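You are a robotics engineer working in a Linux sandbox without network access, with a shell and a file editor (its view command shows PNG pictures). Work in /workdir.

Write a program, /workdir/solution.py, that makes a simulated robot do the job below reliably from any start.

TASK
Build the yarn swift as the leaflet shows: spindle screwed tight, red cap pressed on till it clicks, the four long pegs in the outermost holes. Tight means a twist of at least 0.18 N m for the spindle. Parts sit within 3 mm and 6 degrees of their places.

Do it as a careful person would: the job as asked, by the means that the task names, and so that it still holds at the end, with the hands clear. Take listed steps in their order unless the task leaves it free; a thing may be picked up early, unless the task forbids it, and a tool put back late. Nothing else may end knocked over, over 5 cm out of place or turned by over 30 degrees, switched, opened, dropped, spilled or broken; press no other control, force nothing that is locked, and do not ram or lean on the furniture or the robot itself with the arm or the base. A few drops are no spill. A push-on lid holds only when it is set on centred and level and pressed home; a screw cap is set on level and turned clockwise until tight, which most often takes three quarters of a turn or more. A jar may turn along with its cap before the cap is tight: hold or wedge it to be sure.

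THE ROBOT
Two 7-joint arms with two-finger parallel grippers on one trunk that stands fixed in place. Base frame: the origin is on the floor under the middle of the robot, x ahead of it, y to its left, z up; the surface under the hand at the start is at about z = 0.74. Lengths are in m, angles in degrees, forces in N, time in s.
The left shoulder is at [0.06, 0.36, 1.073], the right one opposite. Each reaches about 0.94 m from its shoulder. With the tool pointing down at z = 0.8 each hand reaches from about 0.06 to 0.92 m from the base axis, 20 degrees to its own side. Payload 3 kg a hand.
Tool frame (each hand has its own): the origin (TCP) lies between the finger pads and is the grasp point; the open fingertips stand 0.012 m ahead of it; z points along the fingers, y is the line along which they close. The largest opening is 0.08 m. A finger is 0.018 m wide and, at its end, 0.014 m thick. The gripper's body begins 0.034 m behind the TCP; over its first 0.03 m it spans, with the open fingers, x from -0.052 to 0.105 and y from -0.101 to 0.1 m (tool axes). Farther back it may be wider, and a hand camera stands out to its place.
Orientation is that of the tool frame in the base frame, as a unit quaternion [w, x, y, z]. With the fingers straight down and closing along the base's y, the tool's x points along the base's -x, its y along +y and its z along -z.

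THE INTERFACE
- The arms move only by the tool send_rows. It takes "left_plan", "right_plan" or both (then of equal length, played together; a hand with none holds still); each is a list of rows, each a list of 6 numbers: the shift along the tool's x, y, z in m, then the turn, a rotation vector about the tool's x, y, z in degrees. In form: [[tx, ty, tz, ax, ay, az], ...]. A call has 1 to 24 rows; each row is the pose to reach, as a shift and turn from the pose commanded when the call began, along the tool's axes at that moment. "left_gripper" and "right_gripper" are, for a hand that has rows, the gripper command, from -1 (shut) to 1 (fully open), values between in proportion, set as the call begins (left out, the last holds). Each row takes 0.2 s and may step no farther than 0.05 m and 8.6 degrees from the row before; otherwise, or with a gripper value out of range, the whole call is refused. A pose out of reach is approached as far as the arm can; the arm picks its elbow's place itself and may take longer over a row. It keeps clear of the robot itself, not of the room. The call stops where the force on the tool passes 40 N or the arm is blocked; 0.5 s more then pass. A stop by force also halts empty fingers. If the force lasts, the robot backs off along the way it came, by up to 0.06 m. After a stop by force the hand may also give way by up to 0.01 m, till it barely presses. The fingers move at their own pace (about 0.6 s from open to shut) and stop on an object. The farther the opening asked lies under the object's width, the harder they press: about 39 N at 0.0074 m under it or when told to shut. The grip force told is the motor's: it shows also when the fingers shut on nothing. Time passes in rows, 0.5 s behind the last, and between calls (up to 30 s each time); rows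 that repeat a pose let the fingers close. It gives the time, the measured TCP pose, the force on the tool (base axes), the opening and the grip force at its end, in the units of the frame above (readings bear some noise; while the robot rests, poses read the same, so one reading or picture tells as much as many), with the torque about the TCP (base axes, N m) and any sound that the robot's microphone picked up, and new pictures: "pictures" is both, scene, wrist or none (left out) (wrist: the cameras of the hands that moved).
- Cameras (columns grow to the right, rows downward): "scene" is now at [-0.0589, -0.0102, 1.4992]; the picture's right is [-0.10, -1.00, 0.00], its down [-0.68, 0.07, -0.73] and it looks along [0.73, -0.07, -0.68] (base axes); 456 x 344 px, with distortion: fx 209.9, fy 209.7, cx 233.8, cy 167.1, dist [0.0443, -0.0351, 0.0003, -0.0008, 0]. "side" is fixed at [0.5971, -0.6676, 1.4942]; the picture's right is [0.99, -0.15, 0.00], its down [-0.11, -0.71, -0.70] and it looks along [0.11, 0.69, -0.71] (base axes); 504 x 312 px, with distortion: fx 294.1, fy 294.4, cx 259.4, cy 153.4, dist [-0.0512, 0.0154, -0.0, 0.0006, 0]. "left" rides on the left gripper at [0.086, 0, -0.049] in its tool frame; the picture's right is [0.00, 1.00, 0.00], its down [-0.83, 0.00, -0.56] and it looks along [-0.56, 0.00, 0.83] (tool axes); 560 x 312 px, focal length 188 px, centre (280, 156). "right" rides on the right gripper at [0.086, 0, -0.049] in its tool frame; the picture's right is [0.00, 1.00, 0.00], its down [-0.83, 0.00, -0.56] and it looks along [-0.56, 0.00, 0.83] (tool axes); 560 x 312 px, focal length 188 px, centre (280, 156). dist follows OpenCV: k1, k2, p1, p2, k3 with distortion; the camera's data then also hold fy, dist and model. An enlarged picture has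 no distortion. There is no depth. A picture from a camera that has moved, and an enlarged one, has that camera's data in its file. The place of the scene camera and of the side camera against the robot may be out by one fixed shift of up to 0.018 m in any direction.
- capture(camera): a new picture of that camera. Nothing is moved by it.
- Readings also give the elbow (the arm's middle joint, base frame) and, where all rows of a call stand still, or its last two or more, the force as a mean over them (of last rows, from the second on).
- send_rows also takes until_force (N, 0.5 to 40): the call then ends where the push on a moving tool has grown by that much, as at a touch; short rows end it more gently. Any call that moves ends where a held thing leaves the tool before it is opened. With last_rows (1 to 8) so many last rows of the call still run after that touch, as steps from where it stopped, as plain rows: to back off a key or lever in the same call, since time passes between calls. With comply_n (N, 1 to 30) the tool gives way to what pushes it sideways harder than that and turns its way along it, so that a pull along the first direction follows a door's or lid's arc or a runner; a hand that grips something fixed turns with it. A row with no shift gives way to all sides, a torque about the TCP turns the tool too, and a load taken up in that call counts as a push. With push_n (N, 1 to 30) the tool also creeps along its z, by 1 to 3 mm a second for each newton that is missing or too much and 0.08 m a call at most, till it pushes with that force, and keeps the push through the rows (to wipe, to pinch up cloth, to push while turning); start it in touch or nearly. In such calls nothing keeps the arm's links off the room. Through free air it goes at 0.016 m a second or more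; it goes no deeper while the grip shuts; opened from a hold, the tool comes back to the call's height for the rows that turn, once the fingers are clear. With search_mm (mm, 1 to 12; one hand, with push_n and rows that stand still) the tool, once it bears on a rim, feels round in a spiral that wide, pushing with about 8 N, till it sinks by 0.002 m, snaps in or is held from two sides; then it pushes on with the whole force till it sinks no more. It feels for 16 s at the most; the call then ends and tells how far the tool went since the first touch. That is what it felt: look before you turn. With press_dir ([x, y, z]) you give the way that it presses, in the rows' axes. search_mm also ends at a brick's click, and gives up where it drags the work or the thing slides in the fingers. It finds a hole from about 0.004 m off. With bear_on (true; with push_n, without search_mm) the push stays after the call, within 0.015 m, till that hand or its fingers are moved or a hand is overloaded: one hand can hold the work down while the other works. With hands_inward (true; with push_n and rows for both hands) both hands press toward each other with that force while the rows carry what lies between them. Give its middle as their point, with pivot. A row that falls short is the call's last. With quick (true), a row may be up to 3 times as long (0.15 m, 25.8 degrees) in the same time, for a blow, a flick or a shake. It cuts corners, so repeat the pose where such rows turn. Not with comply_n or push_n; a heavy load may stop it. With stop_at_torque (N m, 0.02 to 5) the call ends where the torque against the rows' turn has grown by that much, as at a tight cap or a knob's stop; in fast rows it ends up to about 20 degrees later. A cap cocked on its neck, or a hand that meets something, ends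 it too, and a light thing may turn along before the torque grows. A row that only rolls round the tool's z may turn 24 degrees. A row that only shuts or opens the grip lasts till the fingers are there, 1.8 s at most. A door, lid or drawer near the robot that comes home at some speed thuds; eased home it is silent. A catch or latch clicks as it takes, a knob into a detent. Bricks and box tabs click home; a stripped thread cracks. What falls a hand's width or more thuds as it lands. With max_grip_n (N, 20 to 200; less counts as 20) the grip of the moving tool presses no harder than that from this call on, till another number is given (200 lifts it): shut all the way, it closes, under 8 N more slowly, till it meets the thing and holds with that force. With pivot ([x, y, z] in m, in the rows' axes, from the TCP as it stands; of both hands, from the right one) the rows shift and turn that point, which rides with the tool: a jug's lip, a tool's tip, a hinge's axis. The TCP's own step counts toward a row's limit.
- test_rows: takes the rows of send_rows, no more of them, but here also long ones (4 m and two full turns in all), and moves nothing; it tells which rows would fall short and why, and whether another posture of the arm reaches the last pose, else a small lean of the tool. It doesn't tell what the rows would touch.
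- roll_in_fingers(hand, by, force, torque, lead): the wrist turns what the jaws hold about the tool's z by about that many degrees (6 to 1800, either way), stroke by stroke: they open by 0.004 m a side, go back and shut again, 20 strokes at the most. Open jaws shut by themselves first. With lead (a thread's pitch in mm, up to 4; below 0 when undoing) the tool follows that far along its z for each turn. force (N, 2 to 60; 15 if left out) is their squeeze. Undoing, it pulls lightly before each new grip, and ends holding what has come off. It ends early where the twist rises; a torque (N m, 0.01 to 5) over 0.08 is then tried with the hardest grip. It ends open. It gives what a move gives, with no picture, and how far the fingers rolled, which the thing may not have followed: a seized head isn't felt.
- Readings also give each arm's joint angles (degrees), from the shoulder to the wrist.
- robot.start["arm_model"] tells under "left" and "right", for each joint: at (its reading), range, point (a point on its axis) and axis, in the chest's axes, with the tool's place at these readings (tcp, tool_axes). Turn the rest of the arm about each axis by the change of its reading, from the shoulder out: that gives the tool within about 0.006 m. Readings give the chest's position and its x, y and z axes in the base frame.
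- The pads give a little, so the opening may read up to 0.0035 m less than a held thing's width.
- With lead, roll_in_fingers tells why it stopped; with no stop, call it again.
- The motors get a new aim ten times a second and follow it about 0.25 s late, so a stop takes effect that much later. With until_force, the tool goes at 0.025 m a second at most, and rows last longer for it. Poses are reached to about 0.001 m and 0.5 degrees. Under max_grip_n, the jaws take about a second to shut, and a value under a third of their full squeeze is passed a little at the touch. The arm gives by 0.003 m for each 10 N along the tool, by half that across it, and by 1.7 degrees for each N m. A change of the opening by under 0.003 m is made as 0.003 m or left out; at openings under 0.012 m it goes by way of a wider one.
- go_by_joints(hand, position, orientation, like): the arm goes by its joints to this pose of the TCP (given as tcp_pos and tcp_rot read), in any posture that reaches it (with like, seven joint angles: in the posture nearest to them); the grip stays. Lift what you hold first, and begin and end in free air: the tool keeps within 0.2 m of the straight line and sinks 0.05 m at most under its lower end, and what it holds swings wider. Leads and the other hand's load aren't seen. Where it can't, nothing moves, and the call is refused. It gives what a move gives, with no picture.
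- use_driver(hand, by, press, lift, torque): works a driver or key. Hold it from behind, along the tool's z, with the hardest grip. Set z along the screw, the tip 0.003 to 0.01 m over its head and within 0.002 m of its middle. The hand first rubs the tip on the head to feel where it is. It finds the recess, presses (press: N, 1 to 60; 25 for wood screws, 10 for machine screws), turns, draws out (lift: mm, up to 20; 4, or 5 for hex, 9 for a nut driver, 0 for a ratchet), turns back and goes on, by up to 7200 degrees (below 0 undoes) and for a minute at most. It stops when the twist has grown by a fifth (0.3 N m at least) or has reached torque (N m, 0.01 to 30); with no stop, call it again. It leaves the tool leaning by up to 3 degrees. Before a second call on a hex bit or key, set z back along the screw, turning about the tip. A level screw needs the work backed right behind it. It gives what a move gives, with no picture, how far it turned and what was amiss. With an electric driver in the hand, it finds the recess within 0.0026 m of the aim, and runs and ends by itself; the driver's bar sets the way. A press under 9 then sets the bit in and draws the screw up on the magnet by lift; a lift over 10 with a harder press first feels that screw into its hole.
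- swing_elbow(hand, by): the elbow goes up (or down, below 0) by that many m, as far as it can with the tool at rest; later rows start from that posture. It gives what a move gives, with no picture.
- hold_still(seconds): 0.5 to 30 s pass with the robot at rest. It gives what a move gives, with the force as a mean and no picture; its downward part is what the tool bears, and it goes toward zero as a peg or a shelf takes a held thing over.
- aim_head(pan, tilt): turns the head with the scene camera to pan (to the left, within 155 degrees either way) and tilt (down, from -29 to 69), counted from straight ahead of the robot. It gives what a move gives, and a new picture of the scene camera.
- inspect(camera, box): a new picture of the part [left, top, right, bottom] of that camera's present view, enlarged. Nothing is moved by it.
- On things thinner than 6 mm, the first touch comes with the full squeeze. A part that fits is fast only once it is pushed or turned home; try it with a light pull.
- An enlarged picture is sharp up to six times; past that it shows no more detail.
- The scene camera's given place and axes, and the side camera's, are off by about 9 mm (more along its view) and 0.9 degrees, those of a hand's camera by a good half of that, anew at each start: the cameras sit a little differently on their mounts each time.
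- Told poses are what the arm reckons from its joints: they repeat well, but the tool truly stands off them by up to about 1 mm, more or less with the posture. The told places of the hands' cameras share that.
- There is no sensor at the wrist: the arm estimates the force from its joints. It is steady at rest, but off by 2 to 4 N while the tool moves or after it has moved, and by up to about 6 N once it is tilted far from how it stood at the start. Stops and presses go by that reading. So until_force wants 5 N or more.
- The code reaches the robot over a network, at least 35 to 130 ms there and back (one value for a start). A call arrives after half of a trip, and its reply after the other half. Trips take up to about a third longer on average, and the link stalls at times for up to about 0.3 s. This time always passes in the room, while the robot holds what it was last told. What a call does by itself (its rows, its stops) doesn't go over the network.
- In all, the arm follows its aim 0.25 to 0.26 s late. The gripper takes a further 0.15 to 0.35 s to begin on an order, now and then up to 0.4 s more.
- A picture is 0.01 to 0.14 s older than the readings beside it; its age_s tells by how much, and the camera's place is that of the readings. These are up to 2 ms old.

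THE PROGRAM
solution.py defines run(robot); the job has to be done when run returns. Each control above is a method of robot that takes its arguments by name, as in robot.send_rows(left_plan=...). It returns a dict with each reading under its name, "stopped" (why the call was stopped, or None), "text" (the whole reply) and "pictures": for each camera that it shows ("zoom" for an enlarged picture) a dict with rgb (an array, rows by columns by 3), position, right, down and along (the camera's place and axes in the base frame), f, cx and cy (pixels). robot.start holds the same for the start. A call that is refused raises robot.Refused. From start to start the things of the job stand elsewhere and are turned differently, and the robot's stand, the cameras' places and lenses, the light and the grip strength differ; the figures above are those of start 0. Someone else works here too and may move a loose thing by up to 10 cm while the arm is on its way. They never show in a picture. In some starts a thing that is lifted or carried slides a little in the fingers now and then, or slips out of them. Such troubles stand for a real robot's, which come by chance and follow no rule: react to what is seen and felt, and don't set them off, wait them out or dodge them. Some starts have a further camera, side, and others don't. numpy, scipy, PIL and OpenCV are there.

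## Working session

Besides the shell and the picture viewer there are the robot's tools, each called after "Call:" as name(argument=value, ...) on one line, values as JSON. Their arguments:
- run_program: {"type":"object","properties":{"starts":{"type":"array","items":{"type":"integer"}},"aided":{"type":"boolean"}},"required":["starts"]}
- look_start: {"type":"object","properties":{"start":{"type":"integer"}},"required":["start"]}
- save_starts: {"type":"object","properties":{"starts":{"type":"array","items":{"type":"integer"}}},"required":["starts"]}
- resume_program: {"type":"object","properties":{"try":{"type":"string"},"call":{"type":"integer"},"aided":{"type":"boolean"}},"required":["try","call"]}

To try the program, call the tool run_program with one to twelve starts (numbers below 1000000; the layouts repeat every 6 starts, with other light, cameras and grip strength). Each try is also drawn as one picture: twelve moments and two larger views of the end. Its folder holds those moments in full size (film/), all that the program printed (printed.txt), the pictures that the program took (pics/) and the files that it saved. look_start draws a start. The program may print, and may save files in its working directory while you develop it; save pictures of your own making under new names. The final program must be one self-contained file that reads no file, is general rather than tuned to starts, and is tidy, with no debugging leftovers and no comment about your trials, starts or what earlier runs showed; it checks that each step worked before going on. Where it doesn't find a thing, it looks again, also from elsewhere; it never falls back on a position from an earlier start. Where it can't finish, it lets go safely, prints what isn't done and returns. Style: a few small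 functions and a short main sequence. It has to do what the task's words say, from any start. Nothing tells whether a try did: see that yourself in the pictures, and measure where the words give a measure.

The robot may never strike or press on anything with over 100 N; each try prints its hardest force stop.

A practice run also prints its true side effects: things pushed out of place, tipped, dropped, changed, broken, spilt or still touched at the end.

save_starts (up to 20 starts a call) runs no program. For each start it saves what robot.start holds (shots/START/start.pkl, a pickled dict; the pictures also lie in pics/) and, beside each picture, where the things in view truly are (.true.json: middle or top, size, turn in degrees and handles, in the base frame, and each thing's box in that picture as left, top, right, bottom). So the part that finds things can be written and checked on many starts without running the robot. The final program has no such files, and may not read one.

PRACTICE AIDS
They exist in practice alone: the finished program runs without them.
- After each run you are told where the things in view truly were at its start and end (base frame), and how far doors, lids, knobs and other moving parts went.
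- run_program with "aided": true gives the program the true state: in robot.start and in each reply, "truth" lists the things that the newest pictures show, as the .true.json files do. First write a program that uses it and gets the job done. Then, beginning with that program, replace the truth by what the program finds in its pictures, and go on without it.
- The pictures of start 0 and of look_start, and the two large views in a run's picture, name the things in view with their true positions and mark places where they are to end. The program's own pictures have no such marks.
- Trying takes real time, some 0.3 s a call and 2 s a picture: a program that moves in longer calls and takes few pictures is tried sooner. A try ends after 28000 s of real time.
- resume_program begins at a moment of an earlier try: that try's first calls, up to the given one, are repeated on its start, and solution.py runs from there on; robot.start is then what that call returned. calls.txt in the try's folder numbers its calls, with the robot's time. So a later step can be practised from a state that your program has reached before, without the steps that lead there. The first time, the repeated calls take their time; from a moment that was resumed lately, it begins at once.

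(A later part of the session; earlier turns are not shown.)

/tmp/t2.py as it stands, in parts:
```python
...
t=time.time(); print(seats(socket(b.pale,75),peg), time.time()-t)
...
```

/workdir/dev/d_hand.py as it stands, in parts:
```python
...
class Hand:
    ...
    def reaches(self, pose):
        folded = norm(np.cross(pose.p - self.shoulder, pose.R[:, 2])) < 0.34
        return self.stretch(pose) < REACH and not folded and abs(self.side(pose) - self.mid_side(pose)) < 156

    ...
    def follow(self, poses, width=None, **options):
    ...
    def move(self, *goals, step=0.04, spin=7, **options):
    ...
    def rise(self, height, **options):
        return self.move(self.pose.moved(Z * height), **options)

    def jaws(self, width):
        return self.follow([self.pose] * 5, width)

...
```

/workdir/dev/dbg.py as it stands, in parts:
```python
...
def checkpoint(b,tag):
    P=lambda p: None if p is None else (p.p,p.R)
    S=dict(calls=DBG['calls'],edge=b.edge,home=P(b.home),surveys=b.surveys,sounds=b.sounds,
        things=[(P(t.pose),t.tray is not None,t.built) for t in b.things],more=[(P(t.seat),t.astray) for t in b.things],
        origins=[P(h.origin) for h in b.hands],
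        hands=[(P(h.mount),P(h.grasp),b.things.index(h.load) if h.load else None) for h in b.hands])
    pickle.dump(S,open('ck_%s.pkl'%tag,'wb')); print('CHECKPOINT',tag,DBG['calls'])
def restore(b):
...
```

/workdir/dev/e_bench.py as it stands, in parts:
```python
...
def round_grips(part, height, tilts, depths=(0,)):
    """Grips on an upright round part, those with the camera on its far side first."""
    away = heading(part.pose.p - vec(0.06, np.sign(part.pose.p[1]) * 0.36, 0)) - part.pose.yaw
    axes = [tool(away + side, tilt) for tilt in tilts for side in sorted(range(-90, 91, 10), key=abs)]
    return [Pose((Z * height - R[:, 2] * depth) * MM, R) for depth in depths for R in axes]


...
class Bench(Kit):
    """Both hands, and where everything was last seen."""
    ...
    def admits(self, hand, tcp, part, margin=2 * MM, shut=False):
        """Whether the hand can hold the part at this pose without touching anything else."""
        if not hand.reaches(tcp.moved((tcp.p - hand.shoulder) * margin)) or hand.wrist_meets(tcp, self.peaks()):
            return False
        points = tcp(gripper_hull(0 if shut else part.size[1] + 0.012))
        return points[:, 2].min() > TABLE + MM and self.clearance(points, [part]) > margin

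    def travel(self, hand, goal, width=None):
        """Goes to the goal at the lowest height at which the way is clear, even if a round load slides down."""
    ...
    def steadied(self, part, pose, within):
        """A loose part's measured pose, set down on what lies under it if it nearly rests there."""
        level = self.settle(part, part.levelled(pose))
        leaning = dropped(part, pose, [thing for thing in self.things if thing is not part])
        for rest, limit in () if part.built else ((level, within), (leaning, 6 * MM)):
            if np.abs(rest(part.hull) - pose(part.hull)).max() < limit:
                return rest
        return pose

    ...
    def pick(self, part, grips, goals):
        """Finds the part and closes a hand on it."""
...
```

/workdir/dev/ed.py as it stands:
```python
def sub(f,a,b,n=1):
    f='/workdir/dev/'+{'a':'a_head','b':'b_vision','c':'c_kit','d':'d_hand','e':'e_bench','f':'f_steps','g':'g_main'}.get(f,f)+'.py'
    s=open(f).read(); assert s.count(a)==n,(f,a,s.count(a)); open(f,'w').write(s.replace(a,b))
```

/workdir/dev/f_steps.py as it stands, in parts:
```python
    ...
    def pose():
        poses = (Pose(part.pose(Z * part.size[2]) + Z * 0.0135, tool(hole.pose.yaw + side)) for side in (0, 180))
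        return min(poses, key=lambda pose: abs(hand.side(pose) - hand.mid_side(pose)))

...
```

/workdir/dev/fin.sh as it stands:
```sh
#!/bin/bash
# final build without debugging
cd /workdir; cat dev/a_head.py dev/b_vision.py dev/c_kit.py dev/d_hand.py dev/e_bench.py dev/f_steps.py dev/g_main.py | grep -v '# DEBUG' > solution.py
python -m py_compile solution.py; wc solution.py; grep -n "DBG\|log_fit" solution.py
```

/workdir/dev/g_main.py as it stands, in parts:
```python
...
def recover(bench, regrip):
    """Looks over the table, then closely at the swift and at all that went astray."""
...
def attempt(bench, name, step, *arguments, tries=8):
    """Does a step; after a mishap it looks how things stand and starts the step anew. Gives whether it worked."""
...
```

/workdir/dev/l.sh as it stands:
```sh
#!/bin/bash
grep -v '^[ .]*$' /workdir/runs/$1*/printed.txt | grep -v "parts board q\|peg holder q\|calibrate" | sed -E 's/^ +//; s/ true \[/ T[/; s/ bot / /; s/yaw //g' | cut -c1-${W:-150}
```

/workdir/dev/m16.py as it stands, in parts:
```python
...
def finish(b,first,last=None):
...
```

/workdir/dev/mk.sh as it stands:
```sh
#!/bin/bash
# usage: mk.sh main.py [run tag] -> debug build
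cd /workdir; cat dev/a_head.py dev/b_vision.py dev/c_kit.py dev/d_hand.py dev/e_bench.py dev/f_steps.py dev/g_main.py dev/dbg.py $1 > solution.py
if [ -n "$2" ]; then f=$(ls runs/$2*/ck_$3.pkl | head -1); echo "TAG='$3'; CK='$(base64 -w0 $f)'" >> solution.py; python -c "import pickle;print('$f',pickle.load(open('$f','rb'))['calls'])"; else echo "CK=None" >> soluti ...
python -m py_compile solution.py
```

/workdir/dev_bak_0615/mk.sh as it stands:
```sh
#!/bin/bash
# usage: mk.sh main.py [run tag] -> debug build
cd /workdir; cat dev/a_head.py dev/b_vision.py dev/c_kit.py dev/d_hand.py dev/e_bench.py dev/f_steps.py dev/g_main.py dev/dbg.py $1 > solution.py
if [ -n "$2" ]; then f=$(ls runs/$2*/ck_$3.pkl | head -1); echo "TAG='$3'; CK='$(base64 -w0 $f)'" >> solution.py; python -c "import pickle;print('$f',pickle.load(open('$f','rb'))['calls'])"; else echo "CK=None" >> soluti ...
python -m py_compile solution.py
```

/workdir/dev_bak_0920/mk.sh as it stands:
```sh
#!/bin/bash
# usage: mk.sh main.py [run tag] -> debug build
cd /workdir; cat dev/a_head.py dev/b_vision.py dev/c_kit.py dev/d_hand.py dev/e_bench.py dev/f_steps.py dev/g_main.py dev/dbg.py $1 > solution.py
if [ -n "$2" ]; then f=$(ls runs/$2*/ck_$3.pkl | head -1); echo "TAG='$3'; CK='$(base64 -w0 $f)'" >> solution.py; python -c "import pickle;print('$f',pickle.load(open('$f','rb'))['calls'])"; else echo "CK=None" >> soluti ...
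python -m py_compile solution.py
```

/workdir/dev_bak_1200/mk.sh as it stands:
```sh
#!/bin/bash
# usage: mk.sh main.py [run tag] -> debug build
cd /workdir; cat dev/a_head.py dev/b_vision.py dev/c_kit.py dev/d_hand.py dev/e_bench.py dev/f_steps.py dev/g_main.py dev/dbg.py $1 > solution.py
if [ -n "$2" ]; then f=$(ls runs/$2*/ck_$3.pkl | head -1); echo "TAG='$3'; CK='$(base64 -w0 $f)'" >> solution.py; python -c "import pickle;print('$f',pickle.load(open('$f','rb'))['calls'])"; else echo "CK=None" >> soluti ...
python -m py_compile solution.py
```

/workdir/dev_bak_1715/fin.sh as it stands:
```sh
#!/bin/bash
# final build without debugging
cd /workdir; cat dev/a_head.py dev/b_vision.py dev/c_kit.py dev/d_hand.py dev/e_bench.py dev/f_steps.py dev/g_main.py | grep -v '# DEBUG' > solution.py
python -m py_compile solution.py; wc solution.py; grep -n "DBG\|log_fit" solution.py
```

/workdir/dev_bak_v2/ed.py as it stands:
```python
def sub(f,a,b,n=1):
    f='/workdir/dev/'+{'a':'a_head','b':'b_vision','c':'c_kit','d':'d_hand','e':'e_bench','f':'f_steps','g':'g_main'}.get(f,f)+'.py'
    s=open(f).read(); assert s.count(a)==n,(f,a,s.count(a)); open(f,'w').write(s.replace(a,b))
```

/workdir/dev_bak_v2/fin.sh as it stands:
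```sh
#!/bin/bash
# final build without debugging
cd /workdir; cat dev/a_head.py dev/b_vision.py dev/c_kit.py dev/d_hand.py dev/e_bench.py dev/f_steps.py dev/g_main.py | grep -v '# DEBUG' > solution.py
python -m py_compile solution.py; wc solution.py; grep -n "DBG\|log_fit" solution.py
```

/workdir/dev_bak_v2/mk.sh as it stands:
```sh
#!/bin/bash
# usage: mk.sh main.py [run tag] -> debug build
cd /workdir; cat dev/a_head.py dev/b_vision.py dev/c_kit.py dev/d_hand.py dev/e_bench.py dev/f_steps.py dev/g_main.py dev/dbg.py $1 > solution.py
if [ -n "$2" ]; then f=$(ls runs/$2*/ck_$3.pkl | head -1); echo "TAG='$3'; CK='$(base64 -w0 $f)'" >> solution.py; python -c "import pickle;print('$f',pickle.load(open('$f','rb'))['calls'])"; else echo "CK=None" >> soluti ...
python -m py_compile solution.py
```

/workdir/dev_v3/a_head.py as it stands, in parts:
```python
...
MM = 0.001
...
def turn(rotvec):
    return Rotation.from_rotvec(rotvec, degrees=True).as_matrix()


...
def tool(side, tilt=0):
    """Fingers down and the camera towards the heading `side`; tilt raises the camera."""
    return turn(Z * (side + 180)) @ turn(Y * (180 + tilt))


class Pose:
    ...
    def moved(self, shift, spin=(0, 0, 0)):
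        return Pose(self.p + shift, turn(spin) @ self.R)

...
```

```bash
cd /workdir; W=170 dev/l.sh 092 | grep -v "dark arm q\|pale arm q" | head -90
```

```text
(0.6858 -0.0201 0.7400 74.77 lean 0.00) (0.6862 -0.0204 0.7904 119.66 lean 0.25)
fit 1 top washer q=0.66 (0.8638 -0.4079 0.7717 -88.13 lean 0.04) T[0.864, -0.408] 0.772 -92.0 tilt 0
DROP right True True
fit 9 top washer q=0.26 (0.8675 -0.4144 0.7631 -70.50 lean 0.59) T[0.682, -0.079] 0.760 -29.0 tilt 180 find
fit 10 top washer q=0.77 (0.6826 -0.0800 0.7577 -121.19 lean 4.22) T[0.682, -0.079] 0.760 -29.0 tilt 180 find
CHECKPOINT stagedW 441
DRAG right [-0.0849 -0.0849  0.    ] (0.6826 -0.0799 0.7820 30.00 lean 180.00)
fit 11 top washer q=0.13 (0.6829 -0.0788 0.7600 -121.03 lean 0.00) T[0.682, -0.079] 0.760 -29.0 tilt 180
fit 12 top washer q=0.36 (0.6266 -0.1359 0.7510 52.82 lean 51.92) T[0.63, -0.133] 0.735 -46.0 tilt 115 find
fit 13 top washer q=0.81 (0.6330 -0.1315 0.7503 -149.90 lean 63.86) T[0.63, -0.133] 0.735 -46.0 tilt 115 find
SPIN -30.0 0 right
top washer: no room to grip the top washer
CHECKPOINT trouble468 468
fit 19 top washer q=0.21 (0.6378 -0.1301 0.7540 -146.47 lean 89.99) T[0.63, -0.133] 0.735 -46.0 tilt 116
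top washer: the top washer is not seen where it should be
CHECKPOINT trouble483 483
fit 30 top washer q=0.87 (0.6323 -0.1319 0.7509 -141.86 lean 63.60) T[0.63, -0.133] 0.735 -46.0 tilt 116 find
fit 31 top washer q=0.29 (0.6379 -0.1303 0.7540 31.30 lean 90.01) T[0.63, -0.133] 0.735 -46.0 tilt 116
top washer: the top washer is not seen where it should be
CHECKPOINT trouble510 510
fit 39 top washer q=0.92 (0.6326 -0.1322 0.7501 -143.85 lean 65.45) T[0.63, -0.133] 0.735 -46.0 tilt 116 find
fit 40 top washer q=0.23 (0.6382 -0.1312 0.7539 -150.01 lean 89.94) T[0.63, -0.133] 0.735 -46.0 tilt 116
top washer: the top washer is not seen where it should be
CHECKPOINT trouble534 534
fit 44 top washer q=0.81 (0.6321 -0.1325 0.7512 -147.67 lean 65.22) T[0.63, -0.133] 0.735 -46.0 tilt 116 find
fit 45 top washer q=0.32 (0.6321 -0.1316 0.7541 30.02 lean 90.02) T[0.63, -0.133] 0.735 -46.0 tilt 116
top washer: the top washer is not seen where it should be
CHECKPOINT trouble554 554
fit 56 top washer q=0.88 (0.6324 -0.1320 0.7511 -138.12 lean 65.68) T[0.63, -0.133] 0.735 -46.0 tilt 116 find
fit 57 top washer q=0.31 (0.6327 -0.1310 0.7540 -149.61 lean 89.96) T[0.63, -0.133] 0.735 -46.0 tilt 116
top washer: the top washer is not seen where it should be
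CHECKPOINT trouble582 582
fit 65 top washer q=0.84 (0.6323 -0.1316 0.7511 -128.41 lean 65.17) T[0.63, -0.133] 0.735 -46.0 tilt 116 find
fit 66 top washer q=0.36 (0.6383 -0.1287 0.7540 -143.00 lean 89.95) T[0.63, -0.133] 0.735 -46.0 tilt 116
top washer: the top washer is not seen where it should be
CHECKPOINT trouble606 606
fit 70 top washer q=0.88 (0.6328 -0.1320 0.7497 -146.04 lean 65.35) T[0.63, -0.133] 0.735 -46.0 tilt 116 find
fit 71 top washer q=0.21 (0.6386 -0.1311 0.7540 -150.94 lean 89.98) T[0.63, -0.133] 0.735 -46.0 tilt 116
top washer: the top washer is not seen where it should be
CHECKPOINT trouble625 625
WASHER False
CHECKPOINT washer 625
fit 72 red cap q=0.82 (0.7938 -0.3812 0.7632 -93.08 lean 0.09) T[0.794, -0.381] 0.764 -92.0 tilt 0
DROP right True True
fit 83 top washer q=0.78 (0.6329 -0.1319 0.7483 -161.20 lean 65.13) T[0.63, -0.133] 0.735 -46.0 tilt 116 find
fit 84 red cap q=0.20 (0.7647 -0.4011 0.7650 -112.45 lean 0.50) T[0.698, -0.08] 0.807 -91.0 tilt 0 find
fit 85 red cap q=0.62 (0.6976 -0.0804 0.8096 -99.38 lean 1.84) T[0.698, -0.08] 0.807 -91.0 tilt 0 find
fit 86 red cap q=0.48 (0.6938 -0.0816 0.8048 18.99 lean 20.53) T[0.698, -0.08] 0.807 -91.0 tilt 0 find
fit 87 red cap q=0.24 (0.7689 -0.4094 0.7637 -80.90 lean 1.42) T[0.698, -0.08] 0.807 -91.0 tilt 0 find
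fit 88 red cap q=0.96 (0.6972 -0.0807 0.8080 -129.20 lean 1.60) T[0.698, -0.08] 0.807 -91.0 tilt 0 find
CHECKPOINT stagedC 666
fit 89 red cap q=0.92 (0.6975 -0.0802 0.8069 -129.18 lean 0.07) T[0.698, -0.08] 0.807 -91.0 tilt 0
fit 90 held red cap q=0.94 (0.6613 -0.0308 0.8508 -130.25 lean 0.07) T[0.662, -0.03] 0.851 -93.0 tilt 0
fit 91 held red cap q=0.94 (0.6624 -0.0311 0.8320 -129.77 lean 0.22) T[0.663, -0.031] 0.833 -92.0 tilt 0
cap 0 -2.4 [-2.  -3.6  8. ]
#683 t=1399 r p=[ 0.6892 -0.0185  0.8245] F=[-3.6 -3.7 17.3] T=[0.12, 0.03, 0.18] op=0.0241 pressed
#684 t=1401 r p=[ 0.6899 -0.0188  0.8239] F=[-8.4 -6.6 28.2] T=[0.07, 0.06, 0.16] op=0.0241 pressed
#685 t=1402 r p=[ 0.6899 -0.0188  0.8239] F=[-9.3 -7.  30.2] T=[0.07, 0.07, 0.17] op=0.0241 further
#686 t=1403 r p=[ 0.69   -0.0188  0.8238] F=[-10.1  -7.6  31.9] T=[0.07, 0.06, 0.18] op=0.0241 further
#687 t=1404 r p=[ 0.69   -0.0187  0.8238] F=[-10.7  -8.   33.8] T=[0.06, 0.09, 0.18] op=0.0241 further
red cap: the red cap does not click
CHECKPOINT trouble692 692
fit 100 held red cap q=0.90 (0.6576 -0.0230 0.8548 -150.04 lean 4.82) T[0.659, -0.023] 0.853 -117.0 tilt 6
fit 101 held red cap q=0.93 (0.6588 -0.0229 0.8313 -150.20 lean 0.51) T[0.66, -0.023] 0.831 -117.0 tilt 1
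#717 t=1450 r p=[ 0.6887 -0.0217  0.825 ] F=[-2.1 -1.1  1.1] T=[-0.02, 0.01, 0.15] op=0.0241 {'push_n': 12.0} ['heard: snap']
cap 0 -0.8 [-2.1 -1.1  1.1]
CAP True
CHECKPOINT cap 719
```

```bash
cd /workdir; W=170 dev/l.sh 092 | grep -A3 "fit 91 "; cat > /tmp/e6.py <<'EOF'
exec(open('/workdir/dev/ed.py').read())
sub('e','''            if np.abs(rest(part.hull) - pose(part.hull)).max() < limit:
''','''            if np.abs(rest(part.hull) - pose(part.hull)).max() < limit and abs(rest.lean - pose.lean) < 15:
''')
EOF
python /tmp/e6.py
sed -n '/^TAGS/,/^def run/p' dev/m16.py | grep -v '^def run' > /tmp/mC.py
cat >> /tmp/mC.py <<'EOF'
def run(robot):
    b=Bench(robot); restore(b); b.washer.astray=True; recover(b,False)
    finish(b,10,11)
EOF
dev/mk.sh /tmp/mC.py 092_start60 trouble468
```

```text
fit 91 held red cap q=0.94 (0.6624 -0.0311 0.8320 -129.77 lean 0.22) T[0.663, -0.031] 0.833 -92.0 tilt 0
fit 92 pale arm q=0.79 (0.6870 -0.0198 0.7911 -176.92 lean 0.15) T[0.687, -0.02] 0.791 3.0 tilt 0
cap 0 -2.4 [-2.  -3.6  8. ]
#683 t=1399 r p=[ 0.6892 -0.0185  0.8245] F=[-3.6 -3.7 17.3] T=[0.12, 0.03, 0.18] op=0.0241 pressed
runs/092_start60/ck_trouble468.pkl 468
```

Call:
resume_program(try="092_start60", call=468, aided=true)

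```text
start 60: the program ran to its end; ended at 1069 s after 88 calls; force stops 0; side effects: none; picture: runs/093_start60/film.png
truly, at the start (base frame, m): swift foot middle [0.806, -0.067, 0.75], turned -117.0 degrees; cross foot middle [0.804, 0.177, 0.75], turned 2.0 degrees; spacer ring middle [0.867, -0.288, 0.777], turned -92.0 degrees; bearing washer middle [0.865, -0.353, 0.774], turned -92.0 degrees; top washer middle [0.864, -0.408, 0.774], turned -92.0 degrees; dark swift arm middle [0.678, -0.097, 0.748], turned -90.0 degrees; pale swift arm middle [0.594, -0.103, 0.748], turned -88.0 degrees; skein peg middle [0.757, 0.283, 0.798], turned -87.0 degrees; skein peg middle [0.802, 0.285, 0.798], turned -87.0 degrees; skein peg middle [0.847, 0.287, 0.798], turned -87.0 degrees; skein peg middle [0.892, 0.289, 0.798], turned -87.0 degrees; yarn end peg middle [0.712, 0.281, 0.773], turned -87.0 degrees; spindle middle [0.796, -0.301, 0.786], turned -92.0 degrees; spindle cap middle [0.794, -0.381, 0.776], turned -92.0 degrees; parts board middle [0.83, -0.342, 0.758], turned -92.0 degrees
truly, at the end (base frame, m): swift foot middle [0.689, 0.099, 0.75], turned -107.0 degrees; cross foot middle [0.688, 0.099, 0.75], turned -17.0 degrees; bearing washer middle [0.689, 0.099, 0.788], turned -92.0 degrees; top washer middle [0.688, 0.099, 0.809], turned -174.0 degrees; dark swift arm middle [0.689, 0.099, 0.799], turned -88.0 degrees; pale swift arm middle [0.689, 0.099, 0.799], turned 2.0 degrees; skein peg middle [0.757, 0.283, 0.798], turned -87.0 degrees; skein peg middle [0.802, 0.285, 0.798], turned -87.0 degrees; skein peg middle [0.847, 0.287, 0.798], turned -87.0 degrees; skein peg middle [0.892, 0.289, 0.798], turned -87.0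 degrees; yarn end peg middle [0.712, 0.281, 0.773], turned -87.0 degrees; spindle middle [0.689, 0.099, 0.782], turned -113.0 degrees; spindle cap middle [0.794, -0.381, 0.776], turned -92.0 degrees; parts board middle [0.83, -0.342, 0.758], turned -92.0 degrees; peg holder middle [0.802, 0.285, 0.75], turned -87.0 degrees
0.6865 0.0997 0.7911 yaw -177.63 lean 0.20) true [0.686, 0.099] bot 0.791 yaw 2.0 tilt 0
   eased 2 17.3:0 15.9:1 15.2:-0 14.7:0 14.1:-0 12.8:0 12.6:2 12.8:3 12.8:6* 12.2:3 12.3:4 12.2:4 12.0:6* 11.9:3 12.1:4 11.8:4 11.0:4 6.3:1 5.1:3 2.9:1 0.9:1
  fit 15 top washer q=0.79 (0.6852 0.0993 0.8024 yaw 60.00 lean 0.04) true [0.688, 0.099] bot 0.807 yaw -174.0 tilt 180
CHECKPOINT washer 555
ALL DONE
                                                                                                                                                                                                                                                                                                                                                                                                                                                                                                                                                                                                                                                                                                                                                                                                                                                                                                                                                                                                                                                                                                                                                                                                                                                                                                                                                                                                                                                                                                                                                                                                                                                                                                                                            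                                                                                                                                                                                                                                                                                                                                                                                                                                        .
```

```bash
cd /workdir; sed -n '/^TAGS/,/^def run/p' dev/m16.py | grep -v '^def run' > /tmp/mD.py
cat >> /tmp/mD.py <<'EOF'
def run(robot):
    b=Bench(robot); restore(b); part=b.pegs[0]
    hand=b.pick(part,round_grips(part,92,(0,)),()); hand.rise(0.03,step=0.005)
    H=b.holder.pose; tip=H((0.035,-0.036,0.004)); R=turn(Z*H.yaw)@turn(-Y*12)
    tcp=Pose(tip+R@(Z*0.092),R@tool(-90)); print('DROP',hand.name,hand.reaches(tcp),b.admits(hand,tcp,part,-4*MM))
    b.travel(hand,tcp.moved(Z*0.06)); hand.move(tcp,step=0.003,until_force=10)
    hand.load=None; hand.jaws(0.08); hand.follow([hand.pose.moved(-Y*0.02),hand.pose.moved(-Y*0.03)]); hand.rise(0.08)
    part.astray=True; recover(b,False); checkpoint(b,'staged')
    holes=[(arm, radius) for arm in (b.dark, b.pale) for radius in (210, -210)]
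    print('RESULT',attempt(b,'peg',set_peg,part,holes))
    print(' '*2100+'.')
EOF
dev/mk.sh /tmp/mD.py 087_start60 cap
```

```text
runs/087_start60/ck_cap.pkl 461
```

Call:
resume_program(try="087_start60", call=461, aided=true)

```text
start 60: the program ran to its end; ended at 1258 s after 256 calls; force stops 0; side effects: none; picture: runs/094_start60/film.png
truly, at the start (base frame, m): swift foot middle [0.806, -0.067, 0.75], turned -117.0 degrees; cross foot middle [0.804, 0.177, 0.75], turned 2.0 degrees; spacer ring middle [0.867, -0.288, 0.777], turned -92.0 degrees; bearing washer middle [0.865, -0.353, 0.774], turned -92.0 degrees; top washer middle [0.864, -0.408, 0.774], turned -92.0 degrees; dark swift arm middle [0.678, -0.097, 0.748], turned -90.0 degrees; pale swift arm middle [0.594, -0.103, 0.748], turned -88.0 degrees; skein peg middle [0.757, 0.283, 0.798], turned -87.0 degrees; skein peg middle [0.802, 0.285, 0.798], turned -87.0 degrees; skein peg middle [0.847, 0.287, 0.798], turned -87.0 degrees; skein peg middle [0.892, 0.289, 0.798], turned -87.0 degrees; yarn end peg middle [0.712, 0.281, 0.773], turned -87.0 degrees; spindle middle [0.796, -0.301, 0.786], turned -92.0 degrees; spindle cap middle [0.794, -0.381, 0.776], turned -92.0 degrees; parts board middle [0.83, -0.342, 0.758], turned -92.0 degrees
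truly, at the end (base frame, m): swift foot middle [0.688, -0.02, 0.75], turned -105.0 degrees; cross foot middle [0.688, -0.02, 0.75], turned -15.0 degrees; top washer middle [0.688, -0.02, 0.809], turned -119.0 degrees; dark swift arm middle [0.687, -0.02, 0.799], turned -90.0 degrees; pale swift arm middle [0.688, -0.02, 0.799], turned 1.0 degrees; skein peg middle [0.687, 0.19, 0.845], turned -34.0 degrees; skein peg middle [0.802, 0.285, 0.798], turned -87.0 degrees; skein peg middle [0.847, 0.287, 0.798], turned -87.0 degrees; skein peg middle [0.892, 0.289, 0.798], turned -87.0 degrees; yarn end peg middle [0.712, 0.281, 0.773], turned -87.0 degrees; spindle middle [0.688, -0.02, 0.782], turned -111.0 degrees; spindle cap middle [0.688, -0.02, 0.825], turned -90.0 degrees; parts board middle [0.83, -0.342, 0.758], turned -92.0 degrees; peg holder middle [0.802, 0.285, 0.75], turned -87.0 degrees
 held skein peg 1 q=0.91 (0.6882 0.1640 0.8170 yaw 48.83 lean 0.16) true [0.688, 0.163] bot 0.818 yaw -36.0 tilt 0 wide
  fit 50 hole in the dark arm q=0.67 (0.6887 0.1913 0.7899 yaw 89.76 lean 0.23) 
   push 19:0 17:2 14:0 12:3 10:6 9:8 6:9 4:10 2:9 -0:10 -1:13 -2:18
  fit 51 skein peg 1 q=0.91 (0.6873 0.1921 0.7938 yaw 48.42 lean 0.22) true [0.687, 0.19] bot 0.793 yaw -34.0 tilt 0
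RESULT True
                                                                                                                                                                                                                                                                                                                                                                                                                                                                                                                                                                                                                                                                                                                                                                                                                                                                                                                                                                                                                                                                                                                                                                                                                                                                                                                                                                                                                                                                                                                                                                                                                                                                                                                                                                                                                                                                                                                                                                                                                                                                                                                                                                                    .
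```

```bash
cd /workdir; W=170 dev/l.sh 094 | grep -v "dark arm q\|pale arm q" | head -70
```

```text
fit 1 skein peg 1 q=0.80 (0.7566 0.2849 0.7460 -0.48 lean 0.62) T[0.757, 0.283] 0.746 -87.0 tilt 0
DROP left True True
fit 9 skein peg 1 q=0.09 (0.7450 0.2863 0.7602 7.68 lean 0.61) T[0.802, 0.285] 0.746 -87.0 tilt 0 find
fit 10 skein peg 1 q=0.16 (0.8171 0.2103 0.7470 91.97 lean 73.34) T[0.81, 0.214] 0.740 136.0 tilt 90 find
fit 11 skein peg 1 q=0.21 (0.8219 0.2565 0.7398 -5.56 lean 1.28) T[0.81, 0.214] 0.740 136.0 tilt 90 find
fit 12 skein peg 1 q=0.98 (0.8463 0.2535 0.7461 45.96 lean 90.98) T[0.81, 0.214] 0.740 136.0 tilt 90 find
CHECKPOINT staged 502
fit 13 skein peg 1 q=0.97 (0.8462 0.2526 0.7469 45.80 lean 90.03) T[0.81, 0.214] 0.740 136.0 tilt 90
fit 14 held skein peg 1 q=0.97 (0.8462 0.2517 0.7773 45.61 lean 91.40) T[0.847, 0.287] 0.746 -87.0 tilt 0
fit 15 held skein peg 1 q=0.84 (0.6639 0.1999 0.7696 -59.41 lean 6.04) T[0.665, 0.194] 0.770 -146.0 tilt 6
SPIN -29.8 0 right
fit 19 held skein peg 1 q=0.61 (0.6859 0.1643 0.8363 -89.37 lean 0.52) T[0.685, 0.163] 0.836 -176.0 tilt 1
fit 20 held skein peg 1 q=0.82 (0.6857 0.1665 0.8392 -89.38 lean 1.64) T[0.685, 0.163] 0.836 -176.0 tilt 1 wide
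fit 21 held skein peg 1 q=0.86 (0.6871 0.1633 0.8154 -89.39 lean 0.75) T[0.687, 0.161] 0.813 -176.0 tilt 2
push 19:0 17:1 16:4 15:9
peg: the skein peg 1 does not go into its hole
CHECKPOINT trouble563 563
fit 27 held skein peg 1 q=0.71 (0.6882 0.1617 0.8330 -90.21 lean 0.27) T[0.688, 0.161] 0.833 -177.0 tilt 0
fit 28 held skein peg 1 q=0.66 (0.6879 0.1631 0.8164 -89.57 lean 0.23) T[0.687, 0.161] 0.817 -176.0 tilt 0
fit 29 held skein peg 1 q=0.83 (0.6878 0.1647 0.8186 -89.55 lean 0.56) T[0.688, 0.161] 0.817 -176.0 tilt 0 wide
push 19:0 16:1 15:3 15:8
peg: the skein peg 1 does not go into its hole
CHECKPOINT trouble602 602
fit 31 held skein peg 1 q=0.75 (0.6626 0.2000 0.7797 -58.98 lean 1.05) T[0.663, 0.197] 0.778 -146.0 tilt 0
eased 1 21.0:0 19.9:0 18.8:0 18.9:0 18.0:-1 16.9:-1 16.1:0 15.6:1 14.2:-0 13.2:0 12.3:-1 12.4:-1 10.9:-0 10.6:-0 9.6:-1 8.4:-1 6.2:-1 4.8:0 2.8:0 1.5:2 1.5:4 1.5:9*
fit 43 skein peg 1 q=0.20 (0.6622 0.2001 0.7924 -87.19 lean 2.51) T[0.663, 0.198] 0.740 -146.0 tilt 1 find
fit 44 skein peg 1 q=0.88 (0.6627 0.2005 0.7416 -56.36 lean 0.84) T[0.663, 0.198] 0.740 -146.0 tilt 1 find
fit 46 skein peg 1 q=0.89 (0.6614 0.2004 0.7396 -59.89 lean 1.58) T[0.663, 0.198] 0.740 -146.0 tilt 1
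fit 47 held skein peg 1 q=0.84 (0.6884 0.1640 0.8358 48.83 lean 0.81) T[0.688, 0.164] 0.837 -36.0 tilt 1
fit 48 held skein peg 1 q=0.79 (0.6882 0.1641 0.8171 48.83 lean 0.18) T[0.688, 0.163] 0.818 -36.0 tilt 0
fit 49 held skein peg 1 q=0.91 (0.6882 0.1640 0.8170 48.83 lean 0.16) T[0.688, 0.163] 0.818 -36.0 tilt 0 wide
push 19:0 17:2 14:0 12:3 10:6 9:8 6:9 4:10 2:9 -0:10 -1:13 -2:18
fit 51 skein peg 1 q=0.91 (0.6873 0.1921 0.7938 48.42 lean 0.22) T[0.687, 0.19] 0.793 -34.0 tilt 0
RESULT True
```

```bash
cd /workdir; dev/fin.sh; awk 'length>120{print FILENAME": "FNR}' solution.py; python -m pyflakes solution.py 2>&1 | head; python - <<'EOF'
import ast,re
s=open('/workdir/solution.py').read(); t=ast.parse(s)
for n in ast.walk(t):
    if isinstance(n,(ast.FunctionDef,ast.ClassDef)) and len(re.findall(r'\b'+n.name+r'\b',s))<2: print('unused',n.name)
for n in t.body:
    if isinstance(n,ast.Assign):
        for x in ast.walk(n.targets[0]):
            if isinstance(x,ast.Name) and len(re.findall(r'\b'+x.id+r'\b',s))<2: print('unused',x.id)
EOF
cp solution.py cand_v4.py; rm -rf dev_v4; mkdir dev_v4; cp dev/[a-g]_*.py dev_v4/; md5sum solution.py; OMP_NUM_THREADS=1 timeout 500 python dev/t_lie2.py 60 | grep -v multi
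```

```text
 1756 10696 82939 solution.py
python3.13: No module named pyflakes
unused run
unused __mul__
unused __call__
9be4ba1d5ce739f8ad118292f20d0303  solution.py
blue 20 ok 20 direct 4 drags 0 asides 1 max t 0
  fail []
long 20 ok 20 direct 3 drags 1 asides 0 max t 3
  fail []
washer 20 ok 20 direct 5 drags 1 asides 7 max t 1
  fail []
```

Call:
run_program(starts=[70,71,72,73,74,75])

```text
start 70: the program ran to its end; ended at 1385 s after 822 calls; force stops 0; side effects: none; picture: runs/095_start70/film.png
truly, at the start (base frame, m): swift foot middle [0.823, -0.053, 0.75], turned -99.0 degrees; cross foot middle [0.89, 0.205, 0.75], turned 1.0 degrees; spacer ring middle [0.846, -0.272, 0.777], turned -96.0 degrees; bearing washer middle [0.84, -0.336, 0.774], turned -96.0 degrees; top washer middle [0.834, -0.391, 0.774], turned -96.0 degrees; dark swift arm middle [0.68, -0.06, 0.748], turned -90.0 degrees; pale swift arm middle [0.622, -0.028, 0.748], turned -93.0 degrees; skein peg middle [0.66, 0.312, 0.798], turned -91.0 degrees; skein peg middle [0.705, 0.311, 0.798], turned -91.0 degrees; skein peg middle [0.75, 0.31, 0.798], turned -91.0 degrees; skein peg middle [0.795, 0.309, 0.798], turned -91.0 degrees; yarn end peg middle [0.615, 0.312, 0.773], turned -91.0 degrees; spindle middle [0.775, -0.279, 0.786], turned -96.0 degrees; spindle cap middle [0.767, -0.359, 0.776], turned -96.0 degrees; peg holder middle [0.705, 0.311, 0.75], turned -91.0 degrees; parts board middle [0.806, -0.323, 0.758], turned -96.0 degrees
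truly, at the end (base frame, m): swift foot middle [0.682, -0.02, 0.75], turned -100.0 degrees; cross foot middle [0.682, -0.02, 0.75], turned -10.0 degrees; spacer ring middle [0.682, -0.02, 0.781], turned -87.0 degrees; bearing washer middle [0.682, -0.02, 0.788], turned 6.0 degrees; top washer middle [0.682, -0.02, 0.809], turned 81.0 degrees; dark swift arm middle [0.682, -0.02, 0.799], turned 125.0 degrees; pale swift arm middle [0.682, -0.02, 0.799], turned -145.0 degrees; skein peg middle [0.801, -0.193, 0.845], turned -141.0 degrees; skein peg middle [0.509, -0.141, 0.845], turned 131.0 degrees; skein peg middle [0.564, 0.152, 0.845], turned 39.0 degrees; skein peg middle [0.854, 0.1, 0.845], turned -56.0 degrees; yarn end peg middle [0.743, 0.022, 0.82], turned -47.0 degrees; spindle middle [0.682, -0.02, 0.782], turned -113.0 degrees; spindle cap middle [0.682, -0.02, 0.825], turned -93.0 degrees; peg holder middle [0.705, 0.311, 0.75], turned -91.0 degrees; parts board middle [0.806, -0.323, 0.758], turned -96.0 degrees
The swift is built.

start 71: the program ran to its end; ended at 1416 s after 822 calls; force stops 0; side effects: none; picture: runs/095_start71/film.png
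truly, at the start (base frame, m): swift foot middle [0.769, -0.048, 0.75], turned -91.0 degrees; cross foot middle [0.85, 0.182, 0.75], turned 1.0 degrees; spacer ring middle [0.822, -0.296, 0.777], turned -60.0 degrees; bearing washer middle [0.855, -0.352, 0.774], turned -60.0 degrees; top washer middle [0.883, -0.399, 0.774], turned -60.0 degrees; dark swift arm middle [0.664, -0.003, 0.748], turned -89.0 degrees; pale swift arm middle [0.601, -0.059, 0.748], turned -88.0 degrees; skein peg middle [0.766, 0.336, 0.798], turned -102.0 degrees; skein peg middle [0.81, 0.326, 0.798], turned -102.0 degrees; skein peg middle [0.854, 0.317, 0.798], turned -102.0 degrees; skein peg middle [0.898, 0.307, 0.798], turned -102.0 degrees; yarn end peg middle [0.722, 0.345, 0.773], turned -102.0 degrees; spindle middle [0.769, -0.344, 0.786], turned -60.0 degrees; spindle cap middle [0.809, -0.413, 0.776], turned -60.0 degrees; peg holder middle [0.81, 0.326, 0.75], turned -102.0 degrees; parts board middle [0.819, -0.361, 0.758], turned -60.0 degrees
truly, at the end (base frame, m): swift foot middle [0.689, -0.022, 0.75], turned -103.0 degrees; cross foot middle [0.689, -0.022, 0.75], turned -12.0 degrees; spacer ring middle [0.689, -0.023, 0.781], turned -49.0 degrees; bearing washer middle [0.689, -0.022, 0.788], turned 47.0 degrees; top washer middle [0.689, -0.022, 0.809], turned 125.0 degrees; dark swift arm middle [0.689, -0.022, 0.799], turned 123.0 degrees; pale swift arm middle [0.689, -0.022, 0.799], turned -146.0 degrees; skein peg middle [0.803, -0.198, 0.845], turned -159.0 degrees; skein peg middle [0.513, -0.138, 0.845], turned 115.0 degrees; skein peg middle [0.574, 0.153, 0.845], turned 23.0 degrees; skein peg middle [0.863, 0.094, 0.845], turned -66.0 degrees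; yarn end peg middle [0.751, 0.019, 0.82], turned -70.0 degrees; spindle middle [0.689, -0.022, 0.782], turned -79.0 degrees; spindle cap middle [0.689, -0.022, 0.825], turned -61.0 degrees; parts board middle [0.819, -0.361, 0.758], turned -60.0 degrees; peg holder middle [0.81, 0.326, 0.75], turned -102.0 degrees
The swift is built.

start 72: the program ran to its end; ended at 1421 s after 850 calls; force stops 0; side effects: none; picture: runs/095_start72/film.png
truly, at the start (base frame, m): swift foot middle [0.806, -0.067, 0.75], turned -117.0 degrees; cross foot middle [0.804, 0.177, 0.75], turned 2.0 degrees; spacer ring middle [0.867, -0.288, 0.777], turned -92.0 degrees; bearing washer middle [0.865, -0.353, 0.774], turned -92.0 degrees; top washer middle [0.864, -0.408, 0.774], turned -92.0 degrees; dark swift arm middle [0.678, -0.097, 0.748], turned -90.0 degrees; pale swift arm middle [0.594, -0.103, 0.748], turned -88.0 degrees; skein peg middle [0.757, 0.283, 0.798], turned -87.0 degrees; skein peg middle [0.802, 0.285, 0.798], turned -87.0 degrees; skein peg middle [0.847, 0.287, 0.798], turned -87.0 degrees; skein peg middle [0.892, 0.289, 0.798], turned -87.0 degrees; yarn end peg middle [0.712, 0.281, 0.773], turned -87.0 degrees; spindle middle [0.796, -0.301, 0.786], turned -92.0 degrees; spindle cap middle [0.794, -0.381, 0.776], turned -92.0 degrees
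truly, at the end (base frame, m): swift foot middle [0.685, -0.023, 0.75], turned -92.0 degrees; cross foot middle [0.685, -0.023, 0.75], turned -2.0 degrees; spacer ring middle [0.685, -0.023, 0.781], turned -73.0 degrees; bearing washer middle [0.685, -0.023, 0.788], turned 57.0 degrees; top washer middle [0.685, -0.023, 0.809], turned 94.0 degrees; dark swift arm middle [0.685, -0.023, 0.799], turned 133.0 degrees; pale swift arm middle [0.685, -0.023, 0.799], turned -137.0 degrees; skein peg middle [0.827, -0.177, 0.845], turned -127.0 degrees; skein peg middle [0.531, -0.168, 0.845], turned 144.0 degrees; skein peg middle [0.543, 0.13, 0.845], turned 53.0 degrees; skein peg middle [0.837, 0.121, 0.845], turned -37.0 degrees; yarn end peg middle [0.739, 0.028, 0.82], turned -59.0 degrees; spindle middle [0.685, -0.023, 0.782], turned -94.0 degrees; spindle cap middle [0.685, -0.023, 0.825], turned -89.0 degrees; parts board middle [0.83, -0.342, 0.758], turned -92.0 degrees; peg holder middle [0.802, 0.285, 0.75], turned -87.0 degrees
The swift is built.

start 73: the program ran to its end; ended at 1400 s after 832 calls; force stops 0; side effects: none; picture: runs/095_start73/film.png
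truly, at the start (base frame, m): swift foot middle [0.769, -0.037, 0.75], turned -95.0 degrees; cross foot middle [0.809, 0.166, 0.75], turned -3.0 degrees; spacer ring middle [0.865, -0.287, 0.777], turned -89.0 degrees; bearing washer middle [0.866, -0.352, 0.774], turned -89.0 degrees; top washer middle [0.867, -0.407, 0.774], turned -89.0 degrees; dark swift arm middle [0.681, -0.121, 0.748], turned -96.0 degrees; pale swift arm middle [0.571, -0.049, 0.748], turned -89.0 degrees; skein peg middle [0.721, 0.277, 0.798], turned -61.0 degrees; skein peg middle [0.76, 0.299, 0.798], turned -61.0 degrees; skein peg middle [0.8, 0.321, 0.798], turned -61.0 degrees; skein peg middle [0.839, 0.343, 0.798], turned -61.0 degrees; yarn end peg middle [0.682, 0.255, 0.773], turned -61.0 degrees; spindle middle [0.795, -0.303, 0.786], turned -89.0 degrees; spindle cap middle [0.797, -0.383, 0.776], turned -89.0 degrees; parts board middle [0.831, -0.342, 0.758], turned -89.0 degrees; peg holder middle [0.76, 0.299, 0.75], turned -61.0 degrees
truly, at the end (base frame, m): swift foot middle [0.687, -0.023, 0.75], turned -102.0 degrees; cross foot middle [0.687, -0.023, 0.75], turned -12.0 degrees; spacer ring middle [0.686, -0.023, 0.781], turned -108.0 degrees; bearing washer middle [0.686, -0.023, 0.788], turned 69.0 degrees; top washer middle [0.687, -0.023, 0.809], turned -88.0 degrees; dark swift arm middle [0.687, -0.023, 0.799], turned -57.0 degrees; pale swift arm middle [0.687, -0.023, 0.799], turned 34.0 degrees; skein peg middle [0.572, 0.153, 0.845], turned 67.0 degrees; skein peg middle [0.512, -0.139, 0.845], turned 157.0 degrees; skein peg middle [0.801, -0.197, 0.845], turned -117.0 degrees; skein peg middle [0.86, 0.094, 0.845], turned -23.0 degrees; yarn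 end peg middle [0.748, 0.018, 0.82], turned -2.0 degrees; spindle middle [0.687, -0.023, 0.782], turned -103.0 degrees; spindle cap middle [0.687, -0.023, 0.825], turned -87.0 degrees; peg holder middle [0.76, 0.299, 0.75], turned -61.0 degrees; parts board middle [0.831, -0.342, 0.758], turned -89.0 degrees
dark arm: the dark arm slipped out of the fingers
The swift is built.

start 74: the program ran to its end; ended at 1482 s after 862 calls; force stops 0; side effects: none; picture: runs/095_start74/film.png
truly, at the start (base frame, m): swift foot middle [0.833, -0.005, 0.75], turned -64.0 degrees; cross foot middle [0.805, 0.184, 0.75], turned 7.0 degrees; spacer ring middle [0.837, -0.251, 0.777], turned -79.0 degrees; bearing washer middle [0.849, -0.314, 0.774], turned -79.0 degrees; top washer middle [0.86, -0.368, 0.774], turned -79.0 degrees; dark swift arm middle [0.666, -0.098, 0.748], turned -86.0 degrees; pale swift arm middle [0.592, -0.12, 0.748], turned -92.0 degrees; skein peg middle [0.767, 0.305, 0.798], turned -56.0 degrees; skein peg middle [0.804, 0.33, 0.798], turned -56.0 degrees; skein peg middle [0.842, 0.355, 0.798], turned -56.0 degrees; skein peg middle [0.879, 0.38, 0.798], turned -56.0 degrees; yarn end peg middle [0.729, 0.28, 0.773], turned -56.0 degrees; spindle middle [0.771, -0.278, 0.786], turned -79.0 degrees; spindle cap middle [0.786, -0.357, 0.776], turned -79.0 degrees; parts board middle [0.813, -0.311, 0.758], turned -79.0 degrees
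truly, at the end (base frame, m): swift foot middle [0.666, -0.036, 0.75], turned -97.0 degrees; cross foot middle [0.666, -0.036, 0.75], turned -7.0 degrees; spacer ring middle [0.665, -0.036, 0.781], turned -73.0 degrees; bearing washer middle [0.665, -0.036, 0.788], turned 16.0 degrees; top washer middle [0.666, -0.037, 0.809], turned 103.0 degrees; dark swift arm middle [0.666, -0.037, 0.799], turned 129.0 degrees; pale swift arm middle [0.666, -0.037, 0.799], turned -141.0 degrees; skein peg middle [0.796, -0.201, 0.845], turned -108.0 degrees; skein peg middle [0.502, -0.169, 0.845], turned 165.0 degrees; skein peg middle [0.535, 0.127, 0.845], turned 71.0 degrees; skein peg middle [0.828, 0.096, 0.845], turned -18.0 degrees; yarn end peg middle [0.723, 0.01, 0.82], turned -12.0 degrees; spindle middle [0.666, -0.036, 0.782], turned -85.0 degrees; spindle cap middle [0.666, -0.036, 0.825], turned -80.0 degrees; peg holder middle [0.804, 0.33, 0.75], turned -56.0 degrees; parts board middle [0.813, -0.311, 0.758], turned -79.0 degrees
clear the pale arm away: the pale arm slipped out of the fingers
clear the pale arm away: the pale arm slipped out of the fingers
The swift is built.

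start 75: the program ran to its end; ended at 1368 s after 825 calls; force stops 0; side effects: none; picture: runs/095_start75/film.png
truly, at the start (base frame, m): swift foot middle [0.815, 0.003, 0.75], turned -55.0 degrees; cross foot middle [0.802, 0.193, 0.75], turned 9.0 degrees; spacer ring middle [0.862, -0.242, 0.777], turned -100.0 degrees; bearing washer middle [0.851, -0.306, 0.774], turned -100.0 degrees; top washer middle [0.841, -0.36, 0.774], turned -100.0 degrees; dark swift arm middle [0.681, -0.11, 0.748], turned -89.0 degrees; pale swift arm middle [0.621, -0.006, 0.748], turned -90.0 degrees; skein peg middle [0.642, 0.313, 0.798], turned -100.0 degrees; skein peg middle [0.686, 0.305, 0.798], turned -100.0 degrees; skein peg middle [0.73, 0.297, 0.798], turned -100.0 degrees; skein peg middle [0.775, 0.289, 0.798], turned -100.0 degrees; yarn end peg middle [0.597, 0.321, 0.773], turned -100.0 degrees; spindle middle [0.79, -0.245, 0.786], turned -100.0 degrees; spindle cap middle [0.777, -0.324, 0.776], turned -100.0 degrees; peg holder middle [0.686, 0.305, 0.75], turned -100.0 degrees; parts board middle [0.818, -0.291, 0.758], turned -100.0 degrees
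truly, at the end (base frame, m): swift foot middle [0.682, 0.009, 0.75], turned -97.0 degrees; cross foot middle [0.682, 0.009, 0.75], turned -7.0 degrees; spacer ring middle [0.681, 0.009, 0.781], turned -89.0 degrees; bearing washer middle [0.681, 0.009, 0.788], turned 1.0 degrees; top washer middle [0.682, 0.009, 0.809], turned 82.0 degrees; dark swift arm middle [0.682, 0.009, 0.799], turned 126.0 degrees; pale swift arm middle [0.682, 0.009, 0.799], turned -143.0 degrees; skein peg middle [0.806, -0.16, 0.845], turned -152.0 degrees; skein peg middle [0.513, -0.116, 0.845], turned 120.0 degrees; skein peg middle [0.559, 0.178, 0.845], turned 29.0 degrees; skein peg middle [0.85, 0.135, 0.845], turned -56.0 degrees; yarn end peg middle [0.741, 0.054, 0.82], turned -63.0 degrees; spindle middle [0.682, 0.009, 0.782], turned -112.0 degrees; spindle cap middle [0.682, 0.009, 0.825], turned -100.0 degrees; peg holder middle [0.686, 0.305, 0.75], turned -100.0 degrees; parts board middle [0.818, -0.291, 0.758], turned -100.0 degrees
The swift is built.
```

```bash
cd /workdir; md5sum solution.py cand_v4.py; ls -d runs/09[5-9]*; for d in runs/095_*; do echo "$d: $(tr '\n' ';' < $d/printed.txt)"; done
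```

```text
9be4ba1d5ce739f8ad118292f20d0303  solution.py
9be4ba1d5ce739f8ad118292f20d0303  cand_v4.py
runs/095_start70
runs/095_start71
runs/095_start72
runs/095_start73
runs/095_start74
runs/095_start75
runs/095_start70: The swift is built.;
runs/095_start71: The swift is built.;
runs/095_start72: The swift is built.;
runs/095_start73: dark arm: the dark arm slipped out of the fingers;The swift is built.;
runs/095_start74: clear the pale arm away: the pale arm slipped out of the fingers;clear the pale arm away: the pale arm slipped out of the fingers;The swift is built.;
runs/095_start75: The swift is built.;
```

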